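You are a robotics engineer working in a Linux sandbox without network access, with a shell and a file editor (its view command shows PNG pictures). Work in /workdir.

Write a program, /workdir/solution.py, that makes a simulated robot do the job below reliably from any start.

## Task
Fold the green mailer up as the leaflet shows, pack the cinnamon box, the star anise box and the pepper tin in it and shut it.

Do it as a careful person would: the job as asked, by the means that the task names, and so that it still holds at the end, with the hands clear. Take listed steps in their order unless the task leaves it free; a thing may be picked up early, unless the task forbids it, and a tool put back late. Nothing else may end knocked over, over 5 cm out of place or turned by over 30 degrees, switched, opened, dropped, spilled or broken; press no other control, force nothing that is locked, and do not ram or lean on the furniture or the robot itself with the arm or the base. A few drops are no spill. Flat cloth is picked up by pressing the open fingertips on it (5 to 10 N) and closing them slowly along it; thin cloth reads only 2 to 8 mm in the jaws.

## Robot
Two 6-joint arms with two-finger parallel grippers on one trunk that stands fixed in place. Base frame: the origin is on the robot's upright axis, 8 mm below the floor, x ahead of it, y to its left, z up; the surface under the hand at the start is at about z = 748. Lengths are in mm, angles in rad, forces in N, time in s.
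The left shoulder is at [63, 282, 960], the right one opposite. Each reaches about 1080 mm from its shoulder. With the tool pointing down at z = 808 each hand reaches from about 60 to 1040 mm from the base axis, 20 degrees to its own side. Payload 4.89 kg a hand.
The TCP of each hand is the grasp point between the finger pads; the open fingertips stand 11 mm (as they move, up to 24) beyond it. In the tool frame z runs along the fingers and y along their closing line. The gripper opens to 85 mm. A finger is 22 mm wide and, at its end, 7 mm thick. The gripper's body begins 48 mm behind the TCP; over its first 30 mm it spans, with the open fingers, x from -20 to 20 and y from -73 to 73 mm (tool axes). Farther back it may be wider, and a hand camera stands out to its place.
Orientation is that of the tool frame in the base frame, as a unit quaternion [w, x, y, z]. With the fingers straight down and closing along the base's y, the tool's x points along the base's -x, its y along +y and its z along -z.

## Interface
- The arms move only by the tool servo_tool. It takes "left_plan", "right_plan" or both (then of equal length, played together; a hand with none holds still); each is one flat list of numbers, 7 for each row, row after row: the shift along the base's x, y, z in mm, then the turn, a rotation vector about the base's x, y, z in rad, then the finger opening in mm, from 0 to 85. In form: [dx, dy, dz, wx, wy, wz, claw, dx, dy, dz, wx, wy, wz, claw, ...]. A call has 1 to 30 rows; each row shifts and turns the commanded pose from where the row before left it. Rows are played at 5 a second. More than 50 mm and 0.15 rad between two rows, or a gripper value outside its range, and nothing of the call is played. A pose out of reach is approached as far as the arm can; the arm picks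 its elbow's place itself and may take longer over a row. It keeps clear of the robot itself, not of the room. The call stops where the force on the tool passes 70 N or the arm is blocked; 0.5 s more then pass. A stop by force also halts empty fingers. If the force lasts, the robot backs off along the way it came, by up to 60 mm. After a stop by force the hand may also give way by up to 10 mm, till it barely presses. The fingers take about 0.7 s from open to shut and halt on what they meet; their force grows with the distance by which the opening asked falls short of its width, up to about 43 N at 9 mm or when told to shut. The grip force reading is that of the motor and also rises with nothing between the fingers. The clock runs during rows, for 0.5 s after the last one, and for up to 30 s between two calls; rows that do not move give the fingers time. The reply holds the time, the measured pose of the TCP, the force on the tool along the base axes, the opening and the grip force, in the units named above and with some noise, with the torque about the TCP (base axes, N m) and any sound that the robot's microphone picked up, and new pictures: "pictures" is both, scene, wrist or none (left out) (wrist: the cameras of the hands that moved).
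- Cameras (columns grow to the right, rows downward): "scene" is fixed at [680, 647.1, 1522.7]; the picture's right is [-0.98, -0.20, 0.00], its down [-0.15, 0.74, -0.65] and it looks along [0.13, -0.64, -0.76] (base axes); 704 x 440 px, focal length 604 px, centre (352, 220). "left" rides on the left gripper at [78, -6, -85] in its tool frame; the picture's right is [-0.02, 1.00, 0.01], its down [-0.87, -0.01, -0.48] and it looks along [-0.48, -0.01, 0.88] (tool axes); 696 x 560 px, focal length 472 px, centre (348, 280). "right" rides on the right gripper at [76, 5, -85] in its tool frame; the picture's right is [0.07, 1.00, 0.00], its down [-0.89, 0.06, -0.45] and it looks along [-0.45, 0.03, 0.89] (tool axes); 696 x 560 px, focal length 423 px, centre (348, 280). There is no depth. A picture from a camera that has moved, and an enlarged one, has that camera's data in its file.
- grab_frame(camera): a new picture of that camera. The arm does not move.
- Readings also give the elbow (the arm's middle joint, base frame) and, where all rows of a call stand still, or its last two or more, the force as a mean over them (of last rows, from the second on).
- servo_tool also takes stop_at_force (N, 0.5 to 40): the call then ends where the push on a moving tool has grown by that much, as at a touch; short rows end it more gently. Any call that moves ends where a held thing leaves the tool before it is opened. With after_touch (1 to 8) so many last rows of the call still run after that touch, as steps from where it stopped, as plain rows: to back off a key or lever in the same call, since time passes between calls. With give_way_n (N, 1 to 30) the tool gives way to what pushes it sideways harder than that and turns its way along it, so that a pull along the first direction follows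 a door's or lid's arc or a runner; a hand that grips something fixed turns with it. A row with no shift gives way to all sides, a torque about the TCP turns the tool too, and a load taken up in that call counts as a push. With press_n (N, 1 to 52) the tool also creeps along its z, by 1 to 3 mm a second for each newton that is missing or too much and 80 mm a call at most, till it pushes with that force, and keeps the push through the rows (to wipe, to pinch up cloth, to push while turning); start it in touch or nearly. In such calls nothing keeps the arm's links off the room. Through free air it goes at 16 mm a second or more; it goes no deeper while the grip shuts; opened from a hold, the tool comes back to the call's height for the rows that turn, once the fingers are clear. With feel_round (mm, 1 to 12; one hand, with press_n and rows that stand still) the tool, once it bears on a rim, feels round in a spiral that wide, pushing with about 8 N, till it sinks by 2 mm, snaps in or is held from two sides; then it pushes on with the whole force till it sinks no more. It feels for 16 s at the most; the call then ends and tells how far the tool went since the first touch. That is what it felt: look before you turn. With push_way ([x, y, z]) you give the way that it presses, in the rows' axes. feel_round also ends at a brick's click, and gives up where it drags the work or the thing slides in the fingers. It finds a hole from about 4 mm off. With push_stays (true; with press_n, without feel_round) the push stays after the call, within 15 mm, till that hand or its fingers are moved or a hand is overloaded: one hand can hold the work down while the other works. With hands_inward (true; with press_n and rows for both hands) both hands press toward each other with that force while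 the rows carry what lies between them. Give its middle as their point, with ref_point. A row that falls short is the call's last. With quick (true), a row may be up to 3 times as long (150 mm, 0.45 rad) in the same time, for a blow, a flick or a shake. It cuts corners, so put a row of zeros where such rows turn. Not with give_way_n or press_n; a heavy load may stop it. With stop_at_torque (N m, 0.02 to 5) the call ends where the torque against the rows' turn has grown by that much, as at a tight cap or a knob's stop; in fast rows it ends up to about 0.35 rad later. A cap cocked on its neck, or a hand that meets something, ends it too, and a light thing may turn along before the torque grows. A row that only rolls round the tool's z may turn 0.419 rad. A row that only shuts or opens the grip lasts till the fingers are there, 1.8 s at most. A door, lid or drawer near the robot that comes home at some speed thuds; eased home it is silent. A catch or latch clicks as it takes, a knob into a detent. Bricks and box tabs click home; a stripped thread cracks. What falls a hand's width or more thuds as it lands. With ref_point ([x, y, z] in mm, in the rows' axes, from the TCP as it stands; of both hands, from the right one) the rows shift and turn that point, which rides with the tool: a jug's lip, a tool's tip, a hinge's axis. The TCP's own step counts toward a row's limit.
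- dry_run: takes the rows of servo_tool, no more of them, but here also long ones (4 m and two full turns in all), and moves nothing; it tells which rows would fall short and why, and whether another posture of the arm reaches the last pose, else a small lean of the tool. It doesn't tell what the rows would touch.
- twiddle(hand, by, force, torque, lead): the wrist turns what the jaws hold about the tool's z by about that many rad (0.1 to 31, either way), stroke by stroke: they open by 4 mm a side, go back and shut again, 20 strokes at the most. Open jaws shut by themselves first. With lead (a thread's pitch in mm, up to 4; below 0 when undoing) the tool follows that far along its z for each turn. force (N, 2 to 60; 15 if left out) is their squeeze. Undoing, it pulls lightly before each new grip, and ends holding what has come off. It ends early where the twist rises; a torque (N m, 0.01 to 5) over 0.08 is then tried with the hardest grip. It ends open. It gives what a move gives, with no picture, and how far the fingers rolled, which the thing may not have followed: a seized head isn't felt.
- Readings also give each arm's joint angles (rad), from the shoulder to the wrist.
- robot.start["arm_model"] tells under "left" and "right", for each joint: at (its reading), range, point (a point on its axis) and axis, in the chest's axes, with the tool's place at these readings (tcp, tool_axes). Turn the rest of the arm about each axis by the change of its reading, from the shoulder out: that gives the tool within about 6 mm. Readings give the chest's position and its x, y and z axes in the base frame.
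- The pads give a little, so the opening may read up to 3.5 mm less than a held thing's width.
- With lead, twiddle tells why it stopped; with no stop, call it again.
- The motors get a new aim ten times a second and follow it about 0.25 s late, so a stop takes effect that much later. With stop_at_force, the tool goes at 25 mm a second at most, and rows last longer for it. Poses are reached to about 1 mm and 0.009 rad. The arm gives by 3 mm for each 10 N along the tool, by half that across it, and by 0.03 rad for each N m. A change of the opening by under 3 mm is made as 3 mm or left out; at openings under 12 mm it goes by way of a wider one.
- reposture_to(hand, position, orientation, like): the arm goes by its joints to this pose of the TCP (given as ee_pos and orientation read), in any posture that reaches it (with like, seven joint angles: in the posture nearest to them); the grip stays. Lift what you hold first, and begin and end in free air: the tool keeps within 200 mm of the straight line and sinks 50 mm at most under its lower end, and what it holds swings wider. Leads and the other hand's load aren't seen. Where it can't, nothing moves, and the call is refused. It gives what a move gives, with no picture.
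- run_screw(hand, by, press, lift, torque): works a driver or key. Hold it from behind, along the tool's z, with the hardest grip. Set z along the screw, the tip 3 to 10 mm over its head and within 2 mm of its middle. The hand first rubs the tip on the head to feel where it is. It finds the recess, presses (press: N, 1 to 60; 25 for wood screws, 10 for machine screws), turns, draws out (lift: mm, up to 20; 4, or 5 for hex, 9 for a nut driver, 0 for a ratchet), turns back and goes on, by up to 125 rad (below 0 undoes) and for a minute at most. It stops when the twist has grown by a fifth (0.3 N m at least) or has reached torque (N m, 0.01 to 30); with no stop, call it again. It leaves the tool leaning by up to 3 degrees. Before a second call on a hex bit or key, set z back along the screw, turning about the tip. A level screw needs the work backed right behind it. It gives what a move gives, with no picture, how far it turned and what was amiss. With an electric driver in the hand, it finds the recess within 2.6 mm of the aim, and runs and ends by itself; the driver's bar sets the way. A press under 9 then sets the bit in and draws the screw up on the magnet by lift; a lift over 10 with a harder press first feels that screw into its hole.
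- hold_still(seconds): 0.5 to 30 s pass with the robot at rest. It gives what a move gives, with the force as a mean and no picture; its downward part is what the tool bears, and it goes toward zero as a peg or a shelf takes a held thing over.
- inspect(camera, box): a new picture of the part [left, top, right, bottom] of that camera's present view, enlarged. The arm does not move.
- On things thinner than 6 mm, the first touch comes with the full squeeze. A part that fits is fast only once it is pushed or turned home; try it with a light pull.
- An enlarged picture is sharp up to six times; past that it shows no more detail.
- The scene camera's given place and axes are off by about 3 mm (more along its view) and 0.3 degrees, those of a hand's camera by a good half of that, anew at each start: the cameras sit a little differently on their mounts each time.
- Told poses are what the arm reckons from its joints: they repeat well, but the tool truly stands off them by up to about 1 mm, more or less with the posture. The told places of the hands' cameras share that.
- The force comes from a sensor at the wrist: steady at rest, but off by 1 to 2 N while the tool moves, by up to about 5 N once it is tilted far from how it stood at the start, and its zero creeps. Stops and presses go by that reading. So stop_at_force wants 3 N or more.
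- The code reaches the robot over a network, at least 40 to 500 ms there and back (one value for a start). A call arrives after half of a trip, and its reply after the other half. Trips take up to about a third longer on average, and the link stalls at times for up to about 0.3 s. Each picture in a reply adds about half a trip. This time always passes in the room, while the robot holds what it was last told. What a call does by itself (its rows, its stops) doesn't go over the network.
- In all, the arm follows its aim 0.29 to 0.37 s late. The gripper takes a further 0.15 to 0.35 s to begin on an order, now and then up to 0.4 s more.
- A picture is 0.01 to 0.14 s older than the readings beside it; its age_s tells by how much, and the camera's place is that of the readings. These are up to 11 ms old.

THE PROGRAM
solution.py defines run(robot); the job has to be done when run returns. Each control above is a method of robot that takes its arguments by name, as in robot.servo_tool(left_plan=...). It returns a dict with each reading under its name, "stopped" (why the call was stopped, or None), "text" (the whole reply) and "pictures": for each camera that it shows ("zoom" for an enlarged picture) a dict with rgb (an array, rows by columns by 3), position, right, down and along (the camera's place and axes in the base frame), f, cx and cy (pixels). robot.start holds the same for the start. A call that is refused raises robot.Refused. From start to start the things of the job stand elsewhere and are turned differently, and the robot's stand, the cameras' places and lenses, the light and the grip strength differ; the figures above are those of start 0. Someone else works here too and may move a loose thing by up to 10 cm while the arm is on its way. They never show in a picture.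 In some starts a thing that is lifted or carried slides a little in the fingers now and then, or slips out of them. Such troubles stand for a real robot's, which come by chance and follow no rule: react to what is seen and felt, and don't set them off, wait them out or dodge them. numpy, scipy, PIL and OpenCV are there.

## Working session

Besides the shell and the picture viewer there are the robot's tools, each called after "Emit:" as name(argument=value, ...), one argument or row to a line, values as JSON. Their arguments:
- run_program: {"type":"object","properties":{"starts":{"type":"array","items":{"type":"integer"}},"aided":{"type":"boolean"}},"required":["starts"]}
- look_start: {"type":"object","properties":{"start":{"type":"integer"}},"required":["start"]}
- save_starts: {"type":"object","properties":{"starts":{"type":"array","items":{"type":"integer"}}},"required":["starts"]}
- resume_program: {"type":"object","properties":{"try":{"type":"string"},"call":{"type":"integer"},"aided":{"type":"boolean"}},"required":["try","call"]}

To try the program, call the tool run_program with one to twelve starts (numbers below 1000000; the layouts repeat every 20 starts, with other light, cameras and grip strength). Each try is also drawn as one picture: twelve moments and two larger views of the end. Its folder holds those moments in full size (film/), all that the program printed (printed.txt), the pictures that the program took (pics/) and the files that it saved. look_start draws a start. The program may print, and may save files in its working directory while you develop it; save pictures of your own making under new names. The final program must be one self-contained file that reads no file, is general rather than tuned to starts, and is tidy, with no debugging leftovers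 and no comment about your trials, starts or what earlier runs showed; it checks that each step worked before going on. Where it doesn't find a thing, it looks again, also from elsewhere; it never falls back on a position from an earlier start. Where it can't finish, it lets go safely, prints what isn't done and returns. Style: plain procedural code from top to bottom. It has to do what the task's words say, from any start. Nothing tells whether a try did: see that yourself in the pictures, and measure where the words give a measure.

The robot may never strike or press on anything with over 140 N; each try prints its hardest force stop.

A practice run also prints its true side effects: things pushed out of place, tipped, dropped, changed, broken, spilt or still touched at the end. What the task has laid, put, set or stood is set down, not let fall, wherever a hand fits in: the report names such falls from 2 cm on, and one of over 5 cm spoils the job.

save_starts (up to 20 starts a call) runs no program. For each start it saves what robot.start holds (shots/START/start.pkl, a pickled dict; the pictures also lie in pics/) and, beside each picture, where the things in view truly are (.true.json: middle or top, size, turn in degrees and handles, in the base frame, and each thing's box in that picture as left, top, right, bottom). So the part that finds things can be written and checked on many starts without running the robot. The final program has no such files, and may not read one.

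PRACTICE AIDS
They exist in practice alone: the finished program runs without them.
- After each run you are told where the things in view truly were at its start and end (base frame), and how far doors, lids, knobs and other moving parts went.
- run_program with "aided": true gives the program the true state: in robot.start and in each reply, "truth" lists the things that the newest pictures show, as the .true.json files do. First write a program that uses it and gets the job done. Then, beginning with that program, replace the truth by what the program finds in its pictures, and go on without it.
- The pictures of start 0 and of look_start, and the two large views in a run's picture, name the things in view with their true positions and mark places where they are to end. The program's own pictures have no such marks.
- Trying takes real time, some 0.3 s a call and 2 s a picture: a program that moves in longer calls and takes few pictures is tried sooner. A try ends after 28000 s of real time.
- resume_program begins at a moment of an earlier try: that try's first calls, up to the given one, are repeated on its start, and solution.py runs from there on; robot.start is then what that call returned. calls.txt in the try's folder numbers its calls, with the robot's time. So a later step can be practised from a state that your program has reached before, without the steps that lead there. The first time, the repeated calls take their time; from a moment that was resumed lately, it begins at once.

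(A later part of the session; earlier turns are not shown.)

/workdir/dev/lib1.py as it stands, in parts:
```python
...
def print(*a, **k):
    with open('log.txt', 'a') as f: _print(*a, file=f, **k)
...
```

```bash
cd /workdir && ls && ls dev && cat dev/lib1.py
```

```text
dev
pics
runs
shots
solution.py
start0
e1.py
e10.py
e11.py
e12.py
e2.py
e3.py
e4.py
e5.py
e6.py
e7.py
e8.py
e9.py
kin.py
l.png
last.sh
lib0.py
lib1.py
m0.png
m1.png
mont.py
off.py
rect.py
s_lid.py
s_pack.py
s_sides.py
s_walls.py
truth.py
v.png
import re
import numpy as np
from scipy.spatial.transform import Rotation
X, Y, Z = np.eye(3)
HANDS = {1: 'right', -1: 'left'}
S = {}
B = {}

def unit(v): return np.asarray(v, float) / np.linalg.norm(v)
def rot(axis, deg): return Rotation.from_rotvec(unit(axis) * np.radians(deg)).as_matrix()
def cs(d): return np.cos(np.radians(d)), np.sin(np.radians(d))
def tiplen(w): return np.sqrt(57.5 ** 2 - (w / 2 - 5.5) ** 2) - 33
def measured(s):
    r = S['reply']; w, x, y, z = r[HANDS[s] + '_orientation']
    return np.array(r[HANDS[s] + '_ee_pos'], float), Rotation.from_quat([x, y, z, w]).as_matrix(), float(np.clip(r[HANDS[s] + '_gripper_width'], 0, 85))
def force(s): return B['R'].T @ S['reply'][HANDS[s] + '_ft_force']
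def init(robot):
    S['robot'] = robot; S['reply'] = robot.start
    for s in HANDS:
        p, R, w = measured(s); S[s] = (p, R, w if w > 3 else 0.)
def go(ways, step=45, turn=0.14, wait=0, carrying=False, **kw):
    ways = {s: w if isinstance(w, list) else [w] for s, w in ways.items()}
    rows, last = [], {s: S[s] for s in ways}
    between = lambda p, q: np.r_[q[0] - p[0], Rotation.from_matrix(q[1] @ p[1].T).as_rotvec()]
    for i in range(max(map(len, ways.values()))):
        goal = {s: w[min(i, len(w) - 1)] for s, w in ways.items()}
        move = {s: between(last[s], goal[s]) for s in ways}
        n = 1 + int(max(max(np.linalg.norm(m[:3]) / step, np.linalg.norm(m[3:]) / turn) for m in move.values()))
        rows += [(i, {s: [*(move[s] / n), goal[s][2]] for s in ways})] * n
        gapcheck({**S, **last}, goal, move, n)
        last = goal
    rows += [(i, {s: [0] * 6 + [last[s][2]] for s in ways})] * wait
    for k in range(0, len(rows), 30):
        r = S['reply'] = S['robot'].servo_tool(**{HANDS[s] + '_plan': [float(v) for _, row in rows[k:k + 30] for v in row[s]] for s in ways}, **kw)
        snd = [l[:150] for l in r['text'].split('\n') if not re.match('time|left_|right_|chest|left joints|right joints|stop', l)]
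        if snd: print('   SOUND', snd)
        if r['stopped'] or 'out of reach' in r['text']:
            print('   STOPPED', (r['stopped'] or '')[:90])
            goals = {s: [S[s]] for s in HANDS}
            for s in HANDS: S[s] = measured(s)[:2] + (last.get(s, S[s])[2],)
            if 'left the tool' in (r['stopped'] or '') and not carrying:
                i = rows[min(k + int(re.search(r'row (\d+)', r['stopped']).group(1)), len(rows)) - 1][0]
                return go({**goals, **{s: w[min(i, len(w) - 1):] for s, w in ways.items()}}, step, turn, wait, **kw)
            return False
    S.update(last)
    return True
def grip(s, out, back, camera):
    """Tool axes in the box frame for the hand of side s."""
    z = -unit([s * np.tan(np.radians(out)), np.tan(np.radians(back)), 1]); c, n = cs(camera)
    tilt = Rotation.align_vectors([z], [-Z])[0].as_matrix()
    x = tilt @ [s * c, n, 0]
    return np.column_stack([x, np.cross(z, x), z])
def at(tip, R, w=0):
    Rw = B['R'] @ R
    return B['o'] + B['R'] @ np.asarray(tip, float) - Rw[:, 2] * tiplen(w), Rw, w
def tip(s):
    p, R, w = measured(s); return B['R'].T @ (p + R[:, 2] * tiplen(w) - B['o'])
TIP = np.array([[x * i, y * j, z] for x, y, z in ((11, 6.5, 0), (6.5, 12.5, -7)) for i in (1, -1) for j in (1, -1)])
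def reach(R, n): return (TIP @ (R.T @ n)).max()
def shifted(s, d): return S[s][0] + B['R'] @ np.asarray(d, float), S[s][1], S[s][2]
def press(s, x, y, R, newton, w=0, z=3):
    go({s: at([x, y, z + 6 + reach(R, -Z)], R, w)}, wait=2); f0 = force(s); d = 12
    for _ in range(5):
        go({s: shifted(s, -d * Z)}, step=2, wait=2); f = (force(s) - f0)[2]
        if f > newton - 3: break
        d = min(10, (newton - f) / 2.8)
    show('press %.0f' % f, [s])
def behind(hinge, u, v, deg, radius, R, w=0):
    c, n = cs(deg); way = c * v - n * u
    p = hinge + radius * (c * u + n * v) - way * (1.5 + reach(R, way))
    p[2] = max(p[2], 1.5 + reach(R, -Z))
    return at(p, R, w)
def prise(s, hinge, u, length, R, newton, deg=65):
    def edge(t, q):
        c, n = cs(t); return at(hinge + (q * c + 1.5 * n + 11) * u + (q * n - 1.5 * c) * Z - 3 * Z, R)
    go({s: at(hinge + (length + 17) * u + 6 * Z, R)}, wait=2); f0 = force(s)
    go({s: edge(0, length + 6)}, step=2); d = 4; e = 0
    for _ in range(6):
        go({s: edge(0, length - d), -s: shifted(-s, (d - e) * u * .8)}, step=2, wait=2); e = d
        f = (force(s) - f0) @ u
        if f > newton - 2: break
        d += min(4, (newton - f) / 3.5)
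    show('in %.1f' % d)
    go({s: [edge(t, length - d + 3 * cs(t)[1]) for t in np.linspace(0, deg, 9)[1:]]}, step=4, wait=2); show('prised')
    go({s: [edge(deg, length + 8), edge(deg - 10, length + 18)], -s: shifted(-s, -d * u * .8)}, step=6, wait=2); show('  rel', [])

def rest(seconds): S['reply'] = S['robot'].hold_still(seconds=seconds)
# ---- development only
np.set_printoptions(precision=1, suppress=True, linewidth=200)
_print = print
def print(*a, **k):
    with open('log.txt', 'a') as f: _print(*a, file=f, **k)
def truth(): return {t['name'].replace('green mailer ', ''): t for t in S['reply'].get('truth', [])}
_seen = {}
def show(tag, hands=(-1, 1)):
    T = truth(); f = lambda v: ' '.join('%.0f' % x for x in v)
    now = {''.join(x[0] for x in n.split()): t['now'] for n, t in sorted(T.items()) if 'now' in t}
    ch = {k: v for k, v in now.items() if abs(v - _seen.get(k, 0)) > .7}; _seen.update(ch)
    m = T.get('green mailer')
    print(tag, 't=%.0f' % S['reply']['time'], *[f"{HANDS[s][0].upper()}[{f(tip(s))}] F[{f(force(s))}]" for s in hands], ' '.join('%s=%.0f' % kv for kv in ch.items()),
          'box %s %d%s' % (f((B['R'].T @ (m['centre'] - B['o']))[:2]), m['yaw'], ' tilt %d' % m['tilt'] if m['tilt'] else '') if m else '')
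def boxfromtruth():
    T = truth(); m = T['green mailer']; c = np.array(m['centre']); Hs = []
    for s in ('left', 'right'):
        if s + ' inner wall' in T: Hs.append(np.linalg.norm(T[s + ' inner wall']['pivot'] - c) - 7.3)
        if s + ' wall top' in T: Hs.append(np.linalg.norm(T[s + ' wall top']['pivot'] - c))
    a = m['size'][0] / 2 + .2
    B.update(o=np.array([c[0], c[1], m['foot_top_z'][0] - .3]), R=rot(Z, m['yaw']), a=a, b=m['size'][1] / 2 + .1, H=np.mean(Hs) - a)
    print('box', B['o'], m['yaw'], B['a'], B['b'], round(B['H'], 1), len(T))
def retrack():
    m = truth()['green mailer']; B['o'][:2] = m['centre'][:2]; B['R'] = rot(Z, m['yaw'])
def hand_boxes(w):
    T = tiplen(w); o = w / 2; L = []
    for s in (1, -1):
        def add(n, x, y0, y1, z0, z1): L.append((n, [-x, min(s * y0, s * y1), z0], [x, max(s * y0, s * y1), z1]))
        add('pad', 11, o, o + 6.5, T - 37, T); add('back', 8, o + 6, o + 12.5, T - 43, T - 6); add('knuckle', 14, o + 2, o + 29, T - 56, T - 42)
        top = 60 + 4 * w / 85
        for k in range(4):
            z1 = T - 56 + (-72 - (T - 56)) * k / 4; z0 = T - 56 + (-72 - (T - 56)) * (k + 1) / 4
            add('link', 20, max(2, o + 2 - (o - 5) * (k + 1) / 3), max(o + 29 + (top - o - 29) * min(1, (k + 1.6) / 4), o + 29 + (top - o - 29) * k / 4), z0, z1)
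    L += [('palm', [-20, -43, -103], [20, 43, -65]), ('palm', [-15, -22, -70], [15, 22, -48]), ('drv', [-13, -50 - 18 * w / 85, -78 - 17 * w / 85], [13, 50 + 18 * w / 85, -65]), ('body', [-38, -24, -280], [38, 24, -102]), ('body', [-24, -38, -280], [24, 38, -102]), ('box', [-55, -18, -121], [-29, 18, -83]), ('cam', [64, -20, -118], [102, 20, -83]), ('stalk', [38, -9, -130], [70, 9, -104])]
    return L
_pts = {}
def hand_pts(w):
    k = round(w)
    if k not in _pts:
        ps = []
        for n, lo, hi in hand_boxes(k):
            P = np.stack(np.meshgrid(*[np.linspace(l, u, max(2, int((u - l) / 12) + 2)) for l, u in zip(lo, hi)]), -1).reshape(-1, 3); ps.append(P[((P == lo) | (P == hi)).any(1)])
        _pts[k] = np.vstack(ps)
    return _pts[k]
def dist_to_hand(P, pose, skip=()):
    Q = (P - pose[0]) @ pose[1]; best = (1e9, '')
    for n, l, u in hand_boxes(pose[2]):
        if n in skip: continue
        d = np.maximum(np.array(l) - Q, Q - np.array(u)); best = min(best, ((np.linalg.norm(np.maximum(d, 0), axis=1) + np.minimum(d.max(1), 0)).min(), n))
    return best
def gapcheck(S, goal, move, n):
    best = (1e9, '')
    for f in np.linspace(0, 1, min(n, 6) + 1)[1:]:
        p = {s: (S[s][0] + f * move[s][:3], Rotation.from_rotvec(f * move[s][3:]).as_matrix() @ S[s][1], goal[s][2]) if s in goal else S[s] for s in HANDS}
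        best = min(best, dist_to_hand(hand_pts(p[1][2]) @ p[1][1].T + p[1][0], p[-1]))
    if best[0] < 12: print('   HANDS GAP %.0f %s' % best)
def panels(a, b, H):
    L = 2 * b - 3.5; W = H - 9.5; e = a - 3.6; l = a - 11; t = a - 16.5; y1 = b + H; y2 = y1 + L; T = H - 6
    P = {'base': (None, 0, 0, [(-a, -b), (a, -b), (a, b), (-a, b)]),
         'fw': ('base', (0, -b), -Y, [(-e, -b), (e, -b), (e, -y1), (-e, -y1)]), 'bw': ('base', (0, b), Y, [(-e, b), (e, b), (e, y1), (-e, y1)]),
         'l': ('bw', (0, y1), Y, [(-l, y1), (l, y1), (l, y2), (-l, y2)]), 'tf': ('l', (0, y2), Y, [(-t, y2), (t, y2), (t, y2 + T - 20), (t - 20, y2 + T), (20 - t, y2 + T), (-t, y2 + T - 20)])}
    for s, k in ((1, 'r'), (-1, 'l')):
        m = lambda pts, v=1: [(s * x, v * y) for x, y in pts]
        ear = [(e, b + 2), (e + b - 5, b + 2), (e + b - 5, y1 - 17), (e + 24, y1 - 3.5), (e, y1 - 2)]
        P[k + 'fe'] = ('fw', (s * e, 0), s * X, m(ear, -1)); P[k + 'be'] = ('bw', (s * e, 0), s * X, m(ear))
        P[k + 'lw'] = ('l', (s * l, 0), s * X, m([(l, y1), (l + 8, y1 + 15), (l + 20, y1 + 28), (l + W, y1 + W), (l + W, y2 - 23), (l, y2 - 6)]))
        P[k + 'ow'] = ('base', (s * a, 0), s * X, m([(a, -b - 1.3), (a + H, -b - 1.3), (a + H, b + 1.3), (a, b + 1.3)]))
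        P[k + 'wt'] = (k + 'ow', (s * (a + H), 0), s * X, m([(a + H, 2.7 - b), (a + H + 7.3, 2.7 - b), (a + H + 7.3, b - 2.7), (a + H, b - 2.7)]))
        P[k + 'iw'] = (k + 'wt', (s * (a + H + 7.3), 0), s * X, m([(a + H + 7.3, 2.7 - b), (a + 2 * H + 5.2, 6 - b), (a + 2 * H + 5.2, b - 6), (a + H + 7.3, b - 2.7)]))
    return P
def folded(ang, fill=True):
    import cv2
    out = {}; T = {}
    for n, (par, h, u, poly) in panels(B['a'], B['b'], B['H']).items():
        R, t = np.eye(3), np.zeros(3)
        if par:
            Q = rot(np.cross(u, Z), ang.get(n, 0)); h = np.array([*h, 0.]); R, t = T[par][0] @ Q, T[par][1] + T[par][0] @ (h - Q @ h)
        T[n] = R, t; poly = np.array(poly, float); pts = poly
        if fill:
            pts = [np.linspace(p, q, int(np.linalg.norm(p - q) / 3) + 2) for p, q in zip(poly, np.roll(poly, 1, 0))]
            lo = poly.min(0); M = np.zeros((60, 60), np.uint8); cv2.fillPoly(M, [np.int32((poly - lo) / 5)], 1); M = cv2.erode(M, np.ones((3, 3)), borderValue=0)
            pts = np.vstack(pts + [np.argwhere(M)[:, ::-1] * 5 + lo])
        out[n] = np.c_[pts, np.zeros(len(pts))] @ R.T + t + 1.5 * Z
    return out
def touches():
    m = truth().get('green mailer'); res = []
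    if not m or m['tilt'] > 2 or 'a' not in B: return ''
    o = np.array([*m['centre'][:2], B['o'][2]])
    for n, P in folded(_seen).items():
        for s in HANDS:
            d, part = dist_to_hand(P @ rot(Z, m['yaw']).T + o, measured(s), ('pad', 'back'))
            if d < 1.5: res.append('%s:%s-%s(%.0f)' % (HANDS[s][0], part, n, d - 1.5))
    return ' '.join(res)
_show = show
def show(tag, hands=(-1, 1)):
    _show(tag, hands); t = touches()
    k = re.sub(r'\(.*?\)', '', t)
    if t and k != S.get('touch'): print('      touch', t)
    S['touch'] = k
def devlook():
    B.update(o=np.zeros(3), R=rot(Z, -90)); c = np.array(truth()['green mailer']['centre']); D = B['R'] @ grip(1, 0, -20, -90)
    go({1: (c + [40, -110, 300], D, 85), -1: (c + [40, 110, 300], D, 85)}, pictures='both'); boxfromtruth()
def resumed(z, a, b, H, w=(0, 0)):
    m = truth()['green mailer']; B.update(o=np.array([0, 0, z]), a=a, b=b, H=H); retrack()
    for s, v in zip((-1, 1), w): S[s] = S[s][:2] + (v,)
    show('resumed %d' % len(truth()))
```

```bash
cd /workdir && cat dev/s_walls.py dev/s_sides.py
```

```text
def walls():
    a,b,H=B['a'],B['b'],B['H']
    RH=grip(-1,40,0,0); RV=grip(1,0,0,-90); hinge=np.array([25,-b,1.5])
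    go({-1:at([15,10,70],RH),1:at([25,-b-H-17,70],RV)})
    press(-1,20,10,RH,50)
    prise(1,hinge,-Y,H,RV,32,60)
    RP=grip(1,15,0,0); RH=grip(-1,40,5,0); yh=b+H-18
    go({-1:shifted(-1,35*Z)},step=8); retrack()
    go({-1:at([-45,yh,25],RH),1:at([35,-b-H+15,H+30],RP,60)})
    press(-1,-45,yh,RH,40)
    go({1:[at([35,-b-H+20,12],RP,60),at([35,-b-H+35,14],RP,60),at([35,-b,H-27],RP,60)]},step=10); show('at wall')
    go({1:at([35,-b,H-27],RP,0)},wait=4); show('pinched')
    def lift(t): c,n=cs(t); return at([35,b-2*b*c,H-27+2*b*n],RP,0)
    go({1:[lift(t) for t in range(10,61,10)]},step=10); show('lifted'); rest(4)
    go({1:[lift(t) for t in (50,40,32)]},step=10); show('lowered')
    RS=grip(-1,30,0,0); xs=-a-H-25; RA=grip(-1,30,-5,-90)
    go({-1:shifted(-1,30*Z)},step=10)
    go({-1:[at([-70,yh,140],RH),at([-70,0,140],RA)]})
    go({1:[lift(t) for t in (20,10,0)],-1:[at([-60,0,z],RA) for z in (110,80,40)]},step=15); show('down',[])
    press(-1,-55,0,RA,35)
    go({1:at([35,-b,H-27],RP,60)},wait=4)
    R=grip(1,50,0,-90); hinge=np.array([a+H-43,b,1.5]); q=H+62
    go({1:[at([35,-b-10,H+30],RP,60),at([a+80,0,110],R,0),behind(hinge+40*X,Y,Z,15,q,R)]})
    arc=lambda ts:[behind(hinge,Y,Z,t,q,R) for t in ts]
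    go({1:arc([15,30,45,60])},step=12); show('back60')
    go({1:arc([75,90])},step=12); show('back90'); rest(5)
    go({1:arc([75,60,40])},step=20); show('  rel',[])
    go({-1:shifted(-1,30*Z)},step=10); go({-1:[at([xs,0,30],RA),at([xs,0,25],RS,66)]})
    press(-1,xs,0,RS,45,66)
    R1=grip(1,25,0,-90); over=lambda ts:[behind(np.array([30,b,1.5]),Y,Z,t,H-10,R1) for t in ts]
    go({1:arc(range(55,116,15))+over([125,138,150,160])},step=12,wait=2); show('back160'); rest(15)
    go({1:over([145,130,115])+arc([100,85])},step=20,wait=2); show('  rel',[])
    R2=grip(1,20,-15,-90); h2=np.array([25,-b,1.5])
    go({1:[behind(hinge+50*X,Y,Z,80,q,R),at([a+70,-b-H,100],R),behind(h2,-Y,Z,50,H+40,R2),behind(h2,-Y,Z,25,H+20,R2)]})
    arc=lambda ts:[behind(h2,-Y,Z,t,H-14,R2) for t in ts]
    go({1:[behind(h2,-Y,Z,35,H-4,R2)]+arc(range(45,151,15))},step=7,wait=2); show('front160'); rest(15)
    go({1:arc(range(150,74,-15))+[behind(h2,-Y,Z,70,H+30,R2)]},step=12,wait=2); show('  rel',[])
def park(s):
    a,b,H=B['a'],B['b'],B['H']; t=tip(s); R=B['R'].T@S[s][1]
    go({s:at([t[0],t[1],max(t[2],H+25)],R,S[s][2])},step=15)
    go({s:at([s*(a+90),-30,H+50],grip(s,25,0,-45),S[s][2])})
def hold_front(s):
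    a,b,H=B['a'],B['b'],B['H']; R=grip(s,42,0,0); x=s*(a-56)
    go({s:[at([x,-b-3,H+30],R,50),at([x,-b-3,H-15],R,50)]},step=30,wait=1)
    go({s:at([x,-b,H-15],R,0)},wait=4); f0=force(s)
    go({s:shifted(s,-9*Z)},step=2,wait=1); show('hold',[s])
def let_go(s):
    go({s:shifted(s,8*Z)},step=4); go({s:S[s][:2]+(40,)},wait=3); park(s)
def ears(s):
    a,b,H=B['a'],B['b'],B['H']; q=b-20
    for v in (1,-1):
        hinge=np.array([s*(a-3.6),v*b,0])
        def pose(t,q=q,z=0):
            R=grip(s,np.interp(t,[80,140],[60,15]),np.interp(t,[30,90],[0,-27]),-90) if v>0 else grip(s,15,np.interp(t,[100,150],[0,8]),-90)
            return behind(hinge+(z+reach(R,-Z)+(np.interp(t,[80,140],[16,7]) if v>0 else 15))*Z,s*X,-v*Y,t,q,R)
        go({s:[pose(10*v,b+45,60),pose(-15,b+40,10),pose(-50,b+25),pose(-52,q)]})
        go({s:[pose(t) for t in range(-30,91,20)]},step=8); show('ear90',[s])
        go({s:[pose(t) for t in (110,130,150,165,179+5*v)]},step=8,wait=5); show('ear176',[s])
        go({s:[pose(t) for t in (150,125,100,75)]+[pose(70,q,H+10)]},step=15); show('  rel',[])
def square(s):
    a,b,H=B['a'],B['b'],B['H']; R=grip(s,50,0,-90); hinge=np.array([s*(a+H-43),b,1.5]); q=H+62
    go({s:[at([s*(a+80),0,110],R),behind(hinge+s*45*X,Y,Z,58,q,R),behind(hinge,Y,Z,58,q,R)]})
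    go({s:[behind(hinge,Y,Z,t,q,R) for t in (70,82,92)]},step=12,wait=3); show('square',[s])
    go({s:[behind(hinge,Y,Z,80,q,R),behind(hinge+s*45*X,Y,Z,78,q,R)]},step=12,wait=2); show(' rel',[])
    go({s:at([s*(a+100),0,110],R)})
def side(s):
    a,b,H=B['a'],B['b'],B['H']; u=s*X; RV=grip(s,0,0,0); y=-25
    go({s:at([s*(a+2*H+22),y,H+10],RV)})
    prise(s,np.array([s*(a+H+7.3),y,1.5]),u,H-2.1,RV,22,58)
    def pose(wall,deg,q,w,lean):
        R=grip(s,lean,-16,-90); c,n=cs(deg); way=c*Z-n*u; inward=-R[:,1]*np.sign(R[:,1]@u)
        top=np.clip(wall+(deg-wall)*.6,0,180)
        p=s*a*X+1.5*Z+H*(cs(wall)[0]*u+cs(wall)[1]*Z)+7.3*(cs(top)[0]*u+cs(top)[1]*Z)+q*(c*u+n*Z)
        p=p-way*(1.5+max(0,6.5*inward@way,(12.5*inward-7*R[:,2])@way))-inward*w/2
        p[2]=max(p[2],2+reach(R,-Z))
        return at(p,R,w)
    go({s:[at([s*(a+2*H+25),y,55],RV),at([s*(a+2*H+25),0,30],grip(s,40,-16,-90)),pose(0,10,H+18,0,40)]}); show('low',[s])
    go({s:[pose(0,25,H-10,0,40),pose(2,42,28,0,40),pose(15,57,28,0,40),pose(30,72,28,0,35)]},step=6); show('w30',[s])
    go({s:[pose(t,t+42,28,0,35) for t in (45,60,75,85,70,55,40)]},step=9,wait=1); show('w85',[s])
    under=lambda t,q: behind(s*a*X+1.5*Z,u,Z,t,q,grip(s,np.clip(90-t,0,40),-16,-90))
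    go({s:[under(35,H+35),under(25,H+15)]+[under(t,H) for t in (30,45,60,75)]+[under(90,H+8)]},step=8,wait=1); show('w90',[s])
    R=grip(s,0,-16,-90)
    go({s:[at([s*(a+x),0,H+z],R) for x,z in ((2.5,15),(-6.5,9),(-8.5,2.5),(-7.5,-6))]},step=4,wait=5); show('wipe',[s])
    go({s:[at([s*(a+x),0,H+z],R) for x,z in ((-7,5),(10,16),(48,18))]+[pose(40,105,24,60,0)]},step=12,wait=2); show('off',[s])
    go({s:[pose(t,d,q,60,0) for t,d,q in ((48,125,24),(70,152,26),(90,175,30),(90,200,34))]},step=7,wait=1); show('r200',[s])
    go({s:[pose(90,t,34,34*cs(t-180)[0]+10.3+g,0) for t,g in ((205,10),(210,3),(220,1),(230,1))]},step=4); show('r230',[s])
    go({s:[pose(90,240,35,28.5,0)]+[at([s*(a+1.5-w/2),0,z],R,w) for w,z in ((26,H-38),(24,H-44))]},step=5); show('r250',[s])
    for w in (19,14,9,3): go({s:at([s*(a+1.5-max(w,10.3)/2),0,H-44],R,w)},wait=5)
    rest(1); show('shut %.1f'%measured(s)[2])
    go({s:S[s][:2]+(35,)},wait=4); show('open',[])
    park(s); show('parked',[])
```

```bash
cd /workdir && cat dev/s_pack.py dev/s_lid.py dev/e11.py dev/e12.py
```

```text
def pack_item(name,end):
    a,b,H=B['a'],B['b'],B['H']; t=S['items'][name]; c=np.array(t['centre']); length,width,height=t['size']
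    s=1 if c[1]<B['o'][1] else -1
    yaw=-90 if 'tin' in name else (t['yaw']-90+180)%180-180
    Ri=rot(Z,yaw); lean=grip(s,0,-22 if end else -5,-90); R=Ri@lean; off=0 if end else 15-length/2
    go({-s:at([-s*(a+150),-50,160],grip(-s,20,0,-45))}); retrack()
    p=np.array([c[0],c[1],B['o'][2]+7])+off*Ri[:,1]; w=width-3
    pose=lambda z,w:(p+z*Z-R[:,2]*tiplen(width),R,w)
    go({s:[at([s*(a+170),-30,130],B['R'].T@R,w),at([s*(a+170),60,130],B['R'].T@R,w),pose(110,width+24),pose(30,width+24)]}); go({s:pose(0,width+24)},step=8,wait=1)
    go({s:pose(0,w)},wait=4); show('grasp %.1f of %.1f, %.0f N'%(measured(s)[2],width,S['reply'][HANDS[s]+'_grasp_force']),[s])
    x=end*(a-44-width/2); y=min(b-5-length/2,4 if not end else 99)+off
    go({s:[pose(40,w),at([s*(a+170),30,100],B['R'].T@R,w),at([s*(a+150),-40,120],lean,w),at([x,y-20,H+35],lean,w),at([x,y,H+15],lean,w)]},step=30,carrying=True,wait=3); f0=force(s); print(S['reply'][HANDS[s]+'_mean force'])
    go({s:at([x,y,18],lean,w)},step=10); go({s:at([x,y,9],lean,w)},step=2,wait=2); show('down',[s])
    go({s:S[s][:2]+(width+7,)},wait=3); go({s:shifted(s,22*Z)},step=8,wait=3); print(S['reply'][HANDS[s]+'_mean force'])
    if end:
        x0=x-end*(width/2+18); x1=end*(a-(16 if 'tin' in name else 19)-width-12.5)
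        go({s:at([x,y,36],lean)},wait=3); go({s:[at([x0,y,36],lean),at([x0,y,10],lean)]},step=12); go({s:at([x1,y,10],lean)},step=4,wait=2); show('pushed',[s])
        go({s:shifted(s,-6*end*X)})
    park(s); show('end',[])
    for n,t in truth().items():
        if n in S['items']: print(n,B['R'].T@(t['centre']-B['o']),t['yaw'])
def pack():
    for name,end in (('star anise box',1),('pepper tin',-1),('cinnamon box',0)):
        S['items'].update({n:t for n,t in truth().items() if n in S['items']}); pack_item(name,end)
def wing(s):
    a,b,H=B['a'],B['b'],B['H']; R=grip(s,65,0,0); r=H-22; w=r+18
    def pose(t,q=r):
        c,n=cs(t); way=-c*Y-n*s*X
        p=np.array([s*(a-11),b,H+54])+q*(c*s*X-n*Y)-way*(1.5+max(0,(TIP[TIP[:,1]*R[1,1]<0]@(R.T@way)).max(),11*abs(R[:,0]@way)))
        return at(p+w/2*Y,R,w)
    go({s:[pose(0,r+45),pose(-25,r+45),pose(-30)]})
    go({s:[pose(t) for t in (-10,15,40,65,90)]},step=7); show('wing90',[s])
    go({s:[pose(110),at([s*(a-36),b-12,H+54],R,36)]},step=7); show('wing140',[s])
    go({s:[at([s*(a-40),b-5,H+54],R,18),at([s*(a-40),b-2,H+54],R,0)]},step=3,wait=5); rest(2); show('wing172 %.1f'%measured(s)[2],[s])
    go({s:[at([s*(a-36),b-12,H+54],R,36),pose(100),pose(60),pose(30,r+45)]},step=9); show(' rel',[])
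def flap_frame(opening,fold):
    b,H=B['b'],B['H']; c,n=cs(opening); return np.array([0,b-(2*b-3.5)*c,H+1.5+(2*b-3.5)*n]),rot(X,90-opening+fold)
def flap(s):
    a,b,H=B['a'],B['b'],B['H']; R=grip(s,45,0,0)
    def pose(opening,fold,w=0,back=0):
        o,F=flap_frame(opening,fold); return at(o+F@([s*(a-52),0,H-34]-back*R[:,2]),F@R,w)
    go({s:[at([s*(a+90),0,H+2*b+60],R,50),pose(90,0,50,70),pose(90,0,50)]},step=25,wait=1)
    go({s:pose(90,0)},wait=4); show('flap %.1f'%measured(s)[2],[s])
    go({s:[pose(90,t) for t in range(15,106,15)]},step=8,wait=3); show('flap105')
    go({s:[pose(85,60),pose(66,45)]},step=10,wait=3); show('lid24')
    go({s:pose(85,55)},step=10); go({s:pose(85,55,40)},wait=3); go({s:pose(85,55,40,60)},step=15); show(' rel',[])
def back_away(s):
    a,b,H=B['a'],B['b'],B['H']
    go({s:shifted(s,8*Z)},step=4); go({s:S[s][:2]+(25,)},wait=3); go({s:[shifted(s,30*Z),shifted(s,[0,-30,30]),shifted(s,[s*150,-30,30])]},step=20)
def shut(s):
    a,b,H=B['a'],B['b'],B['H']; RB=grip(-s,45,18,-60); R=grip(s,30,0,-90); y=b+1.5+reach(RB,-Y)
    def pose(opening,fold,q=24):
        o,F=flap_frame(opening,fold); return at(o+F@[0,1.5,q]-R@[-11,6.5*np.sign(-R[2,1]),0],R)
    go({s:[pose(85,0,45),pose(85,40)],-s:at([-s*(a+90),y+25,H],RB)})
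    for o,f in ((80,75),(68,80),(48,74)):
        go({s:pose(o,f)},step=6,wait=2); show('down %d %d'%(90-o,f),[s])
    go({-s:[at([s*5,y+25,H-15],RB),at([s*5,y,H-15],RB)]},step=20); show('stop',[-s])
    for o,f in ((40,95),(33,109),(26,108),(18,102)):
        go({s:pose(o,f)},step=6,wait=2); show('tuck %d %d'%(90-o,f),[s])
    go({s:[shifted(s,-15*Y),at([0,-b,H+75],R)]},step=12,wait=3); show(' rel',[])
    for o in (30,12,6,0,-4):
        go({s:behind(np.array([0,b,H+1.5]),Z,-Y,90-o,2*b-22,R)},step=4,wait=3); show('lid %d'%(90-o),[s])
    rest(3); go({s:shifted(s,60*Z)},step=6,wait=5); show(' rel',[]); go({-s:shifted(-s,[0,30,80]),s:shifted(s,[s*100,0,50])}); rest(5); show('end',[])
def run(robot):
    init(robot); devlook(); walls(); park(1); park(-1)
    hold_front(-1); ears(1); park(1); let_go(-1)
    hold_front(1); ears(-1); square(-1); side(-1); let_go(1)
def run(robot):
    init(robot); resumed(729.7,89.2,53.6,60.1,(40,35))
    S['items']={'pepper tin':dict(centre=[618,-360,739],size=[46,46,18],yaw=90)}; S['items'].update({n:t for n,t in truth().items() if n.endswith('box')}); pack()
    retrack(); hold_front(1); wing(-1); park(-1); let_go(1); hold_front(-1); wing(1); flap(1); back_away(-1); shut(1)
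```

```bash
cd /workdir && cat dev/off.py dev/kin.py dev/truth.py dev/rect.py dev/last.sh
```

```text
import sys
exec(open('/workdir/dev/lib1.py').read())
print=_print
def setup(a=89.2,b=53.6,H=60.1):
    B.update(o=np.zeros(3),R=np.eye(3),a=a,b=b,H=H)
def interp(poses,n=4):
    out=[]
    for i,(p,q) in enumerate(zip(poses,poses[1:])):
        rv=Rotation.from_matrix(q[1]@p[1].T).as_rotvec()
        for f in np.linspace(0,1,n+1)[1:]: out.append((i+f,(p[0]+f*(q[0]-p[0]),Rotation.from_rotvec(f*rv).as_matrix()@p[1],q[2])))
    return out
def clear(poses,ang,names,skip=(),lim=6,n=4):
    F=folded(ang); res={}
    for i,p in interp(poses,n):
        for k in names:
            if k=='table': d,part=(hand_pts(p[2])@p[1].T+p[0])[:,2].min()+1.5,''
            else: d,part=dist_to_hand(F[k],p,skip)
            if d-1.5<res.get(k,(lim,))[0]: res[k]=(round(float(d-1.5),1),part,round(float(i),2))
    return res
SIZES=[(89.2,53.6,60.1),(80,49,52),(96,57,63),(80,49,63),(96,57,52)]
class Mock:
    """records the poses of go() without a robot"""
    def __init__(self): self.log=[]
def mock():
    global go,show,rest,measured,force,tip
    L=[]
    def go(ways,**k):
        ways={s:w if isinstance(w,list) else [w] for s,w in ways.items()}
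        for s,w in ways.items():
            P=[S[s]]+w; L.append((s,P,S[-s])); S[s]=w[-1]
        return True
    def show(tag,h=0): L.append(tag)
    def rest(t): pass
    def measured(s): return S[s]
    def force(s): return np.zeros(3)
    for s in (1,-1): S[s]=at([s*(B['a']+90),-30,B['H']+50],grip(s,25,0,-45),40)
    return L
def gaps(L):
    for i,e in enumerate(L):
        if isinstance(e,str): continue
        g=min((dist_to_hand(hand_pts(p[2])@p[1].T+p[0],e[2]),k) for k,p in interp(e[1]))
        if g[0][0]<15: print('gap',i,e[0],g,[x for x in L[i:] if isinstance(x,str)][:1])
import numpy as np, pickle
from scipy.spatial.transform import Rotation as Rot
AM=pickle.load(open('/workdir/shots/0/start.pkl','rb'))['arm_model']
CH=np.array([0,0,960.]); IDX=[0,1,3,4,5,6]
def rv(w):
    t=np.linalg.norm(w)
    if t<1e-12: return np.eye(3)
    k=w/t; K=np.array([[0,-k[2],k[1]],[k[2],0,-k[0]],[-k[1],k[0],0]]); return np.eye(3)+np.sin(t)*K+(1-np.cos(t))*K@K
def fk(h,q):
    m=AM[h]; R=np.eye(3); t=CH.copy(); pts=[];axs=[]
    for j,i in enumerate(IDX):
        p=np.array(m['point'][i]); ax=np.array(m['axis'][i]); pts.append(R@p+t); axs.append(R@ax)
        Q=rv(ax*(q[j]-m['at'][i])); t=t+R@(p-Q@p); R=R@Q
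    return R@np.array(m['tcp'])+t, R@np.array(m['tool_axes']).T, np.array(pts), np.array(axs)
def ik(h,p,R,q=None):
    m=AM[h]; lo,hi=np.array(m['range'])[IDX].T
    q=np.array(m['at'])[IDX] if q is None else q.copy()
    for it in range(120):
        c,Rc,pts,axs=fk(h,q)
        e=np.r_[(p-c)/300,Rot.from_matrix(R@Rc.T).as_rotvec()]
        if np.linalg.norm(e)<1e-4: return q,True
        J=np.vstack([np.cross(axs,c-pts).T/300,axs.T])
        d=np.linalg.solve(J.T@J+1e-4*np.eye(6),J.T@e); d*=min(1,0.2/np.abs(d).max()); q=np.clip(q+d,lo,hi)
    return q,False
def tiplen(w): return 11+np.sqrt(57.5**2-(37-(85-w)/2)**2)-44
def hand_boxes(w):
    T=tiplen(w); o=w/2; L=[]
    for s in (1,-1):
        def add(n,x,y0,y1,z0,z1): L.append((n,[-x,min(s*y0,s*y1),z0],[x,max(s*y0,s*y1),z1]))
        add('pad',11,o,o+6.5,T-37,T); add('back',8,o+6,o+12.5,T-43,T-6); add('knuckle',14,o+2,o+29,T-56,T-42)
        top=60+4*w/85
        for k in range(4):
            z1=T-56+(-72-(T-56))*k/4; z0=T-56+(-72-(T-56))*(k+1)/4
            add('link',20,max(2,o+2-(o-5)*(k+1)/3),max(o+29+(top-o-29)*min(1,(k+1.6)/4),o+29+(top-o-29)*k/4),z0,z1)
    L+=[('palm',[-20,-43,-103],[20,43,-65]),('palm',[-15,-22,-70],[15,22,-48]),('drv',[-13,-50-18*w/85,-78-17*w/85],[13,50+18*w/85,-65]),('body',[-38,-24,-200],[38,24,-102]),('body',[-24,-38,-200],[24,38,-102]),('box',[-55,-18,-121],[-29,18,-83]),('cam',[64,-20,-118],[102,20,-83]),('stalk',[38,-9,-130],[70,9,-104])]
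    return L
def boxpts(lo,hi,step=7):
    g=[np.linspace(l,u,max(2,int((u-l)/step)+2)) for l,u in zip(lo,hi)]
    P=np.stack(np.meshgrid(*g),-1).reshape(-1,3); return P[((P==lo)|(P==hi)).any(1)]
_c={}
def hand_pts(w):
    k=round(w)
    if k not in _c:
        L=hand_boxes(k); ps=[boxpts(np.array(l,float),np.array(u,float)) for n,l,u in L]
        _c[k]=(np.vstack(ps),np.concatenate([[n]*len(p) for (n,_,_),p in zip(L,ps)]))
    return _c[k]
def dist_to_hand(P,pose,skip=()):
    Q=(P-pose[0])@pose[1]; best=(1e9,'',0)
    for n,l,u in hand_boxes(pose[2]):
        if n in skip: continue
        d=np.maximum(np.array(l)-Q,Q-np.array(u)); d=np.linalg.norm(np.maximum(d,0),axis=1)+np.minimum(d.max(1),0)
        i=d.argmin()
        if d[i]<best[0]: best=(d[i],n,i)
    return best
def hands_gap(A,Bp):
    P,n=hand_pts(A[2]); d=dist_to_hand(P@A[1].T+A[0],Bp); return round(float(d[0]),1),str(n[d[2]]),d[1]
def arm_balls(h,q):
    c,R,p,ax=fk(h,q); z=R[:,2]; w3=c-242*z; u=(w3-p[4])/100
    seg=[(c-110*z,c-265*z,43),(w3,p[4]-25*u,43),(p[4],p[3],45),(p[3],p[2],48),(p[2],p[1]+(p[2]-p[0]),62)]
    return np.vstack([np.c_[np.linspace(s,e,12),[r]*12] for s,e,r in seg])
def arms_gap(ql,qr):
    A=arm_balls('left',ql);Bb=arm_balls('right',qr)
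    return (np.linalg.norm(A[:,None,:3]-Bb[None,:,:3],axis=2)-A[:,None,3]-Bb[None,:,3]).min()
def lowest(pose,skip=('pad','back')):
    P,n=hand_pts(pose[2]); z=(P@pose[1].T+pose[0])[:,2]+1e3*np.isin(n,skip); return round(float(z.min()),1),str(n[z.argmin()])
import json,pickle,numpy as np
def truth(s):
    T={}
    for c in ('scene','left','right'):
        for t in json.load(open(f'/workdir/shots/{s}/pics/000_{c}.true.json'))['things']:
            T[t['name'].replace('green mailer ','')]=t
    return T
def start(s): return pickle.load(open(f'/workdir/shots/{s}/start.pkl','rb'))
import json,numpy as np,cv2
from PIL import Image
def loadpic(f):
    p=json.load(open(f[:-4]+'.json')); p={k:(np.array(v) if isinstance(v,list) else v) for k,v in p.items()}
    p['rgb']=np.array(Image.open(f).convert('RGB')); return p
def proj(p,P):
    d=P-p['position']; z=d@p['along']; return p['cx']+p['f']*(d@p['right'])/z-0.5, p['cy']+p['f']*(d@p['down'])/z-0.5
def rect(ps,o,ex,ey,xr,yr,sc,grid=10):
    X,Y=np.meshgrid(np.arange(xr[0],xr[1],1/sc),np.arange(yr[1],yr[0],-1/sc))
    P=np.array(o)+X[...,None]*np.array(ex)+Y[...,None]*np.array(ey)
    out=np.zeros(X.shape+(3,),np.uint8)
    for p in ps:
        u,v=proj(p,P); h,w=p['rgb'].shape[:2]; ok=(u>=-.5)&(u<=w-.5)&(v>=-.5)&(v<=h-.5)
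        out[ok]=cv2.remap(p['rgb'],u.astype('f4'),v.astype('f4'),cv2.INTER_CUBIC,borderMode=cv2.BORDER_REPLICATE)[ok]
    out=(255*(out/255.)**0.7).astype(np.uint8)
    if grid:
        g=out.copy()
        for x in range(int(np.ceil(xr[0]/grid))*grid,xr[1],grid):
            c=int(round((x-xr[0])*sc)); cv2.line(g,(c,0),(c,9999),(255,255,0) if x%50==0 else (255,255,255))
        for y in range(int(np.ceil(yr[0]/grid))*grid,yr[1],grid):
            c=int(round((yr[1]-y)*sc)); cv2.line(g,(0,c),(9999,c),(255,255,0) if y%50==0 else (255,255,255))
        out=cv2.addWeighted(out,.75,g,.25,0)
        for x in range(int(np.ceil(xr[0]/50))*50,xr[1],50): cv2.putText(out,str(x),(int((x-xr[0])*sc),12),0,.45,(255,0,0))
        for y in range(int(np.ceil(yr[0]/50))*50,yr[1],50): cv2.putText(out,str(y),(0,int((yr[1]-y)*sc)),0,.45,(255,0,0))
    return out
cd /workdir; for d in $(ls -d runs/*|tail -${1:-1}); do echo $d; cat $d/log.txt; done
```

```bash
cd /workdir && ls runs | tail -8; ls runs/036_start9 runs/036_start9/pics | head -40; ls shots/0 shots/0/pics; ls pics | head
```

```text
029_start9
030_start9
031_start9
032_start9
033_start9
034_start9
035_start9
036_start9
runs/036_start9:
calls.txt
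film
film.png
log.txt
pics
printed.txt
solution.py

runs/036_start9/pics:
188_left.json
188_left.png
188_right.json
188_right.png
188_scene.json
188_scene.png
shots/0:
pics
start.pkl

shots/0/pics:
000_left.json
000_left.png
000_left.true.json
000_right.json
000_right.png
000_right.true.json
000_scene.json
000_scene.png
000_scene.true.json
```

View /workdir/start0/pics/000_scene.png

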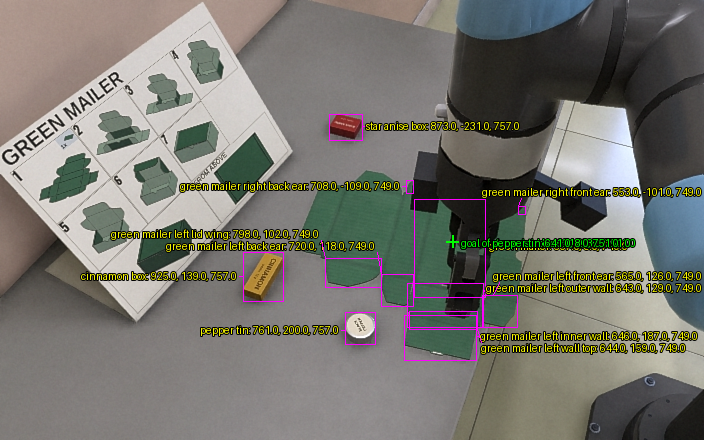

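```bash
cd /workdir && ls runs/002*/pics runs/003*/pics | head -60; ls pics; python3 -c "
import json
d=json.load(open('shots/0/pics/000_scene.true.json'))
print({k:v for k,v in d.items() if k!='things'})
for t in d['things']:
    if 'mailer ' not in t['name']: print(t)
"
```

```text
runs/002_start9/pics:
000_left.json
000_left.png
000_right.json
000_right.png
000_scene.json
000_scene.png
001_zoom.json
001_zoom.png
002_zoom.json
002_zoom.png
003_zoom.json
003_zoom.png
004_zoom.json
004_zoom.png

runs/003_start4/pics:
000_left.json
000_left.png
000_right.json
000_right.png
000_scene.json
000_scene.png
001_left.json
001_left.png
001_right.json
001_right.png
001_scene.json
001_scene.png
002_zoom.json
002_zoom.png
003_zoom.json
003_zoom.png
004_zoom.json
004_zoom.png
005_zoom.json
005_zoom.png
006_right.json
006_right.png
006_scene.json
006_scene.png
007_right.json
007_right.png
007_scene.json
007_scene.png
009_left.json
009_left.png
009_right.json
009_right.png
009_scene.json
009_scene.png
010_left.json
010_left.png
010_scene.json
010_scene.png
011_right.json
011_right.png
012_zoom.json
012_zoom.png
013_left.json
{'time_s': 0.0}
{'name': 'green mailer', 'centre': [637.0, 8.0, 749.0], 'size': [188.0, 105.0, 3.0], 'yaw': -93.0, 'tilt': 0, 'foot_top_z': [748.0, 751.0], 'box': [414, 199, 485, 297]}
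{'name': 'cinnamon box', 'centre': [925.0, 139.0, 757.0], 'size': [75.0, 30.0, 19.0], 'yaw': 80.0, 'tilt': 0, 'foot_top_z': [748.0, 766.0], 'box': [243, 252, 283, 301]}
{'name': 'star anise box', 'centre': [873.0, -231.0, 757.0], 'size': [51.0, 39.0, 19.0], 'yaw': -9.0, 'tilt': 0, 'foot_top_z': [748.0, 767.0], 'box': [329, 114, 362, 140]}
{'name': 'pepper tin', 'centre': [761.0, 200.0, 757.0], 'size': [44.0, 44.0, 19.0], 'yaw': -54.0, 'tilt': 0, 'foot_top_z': [748.0, 767.0], 'box': [345, 312, 375, 344]}
```

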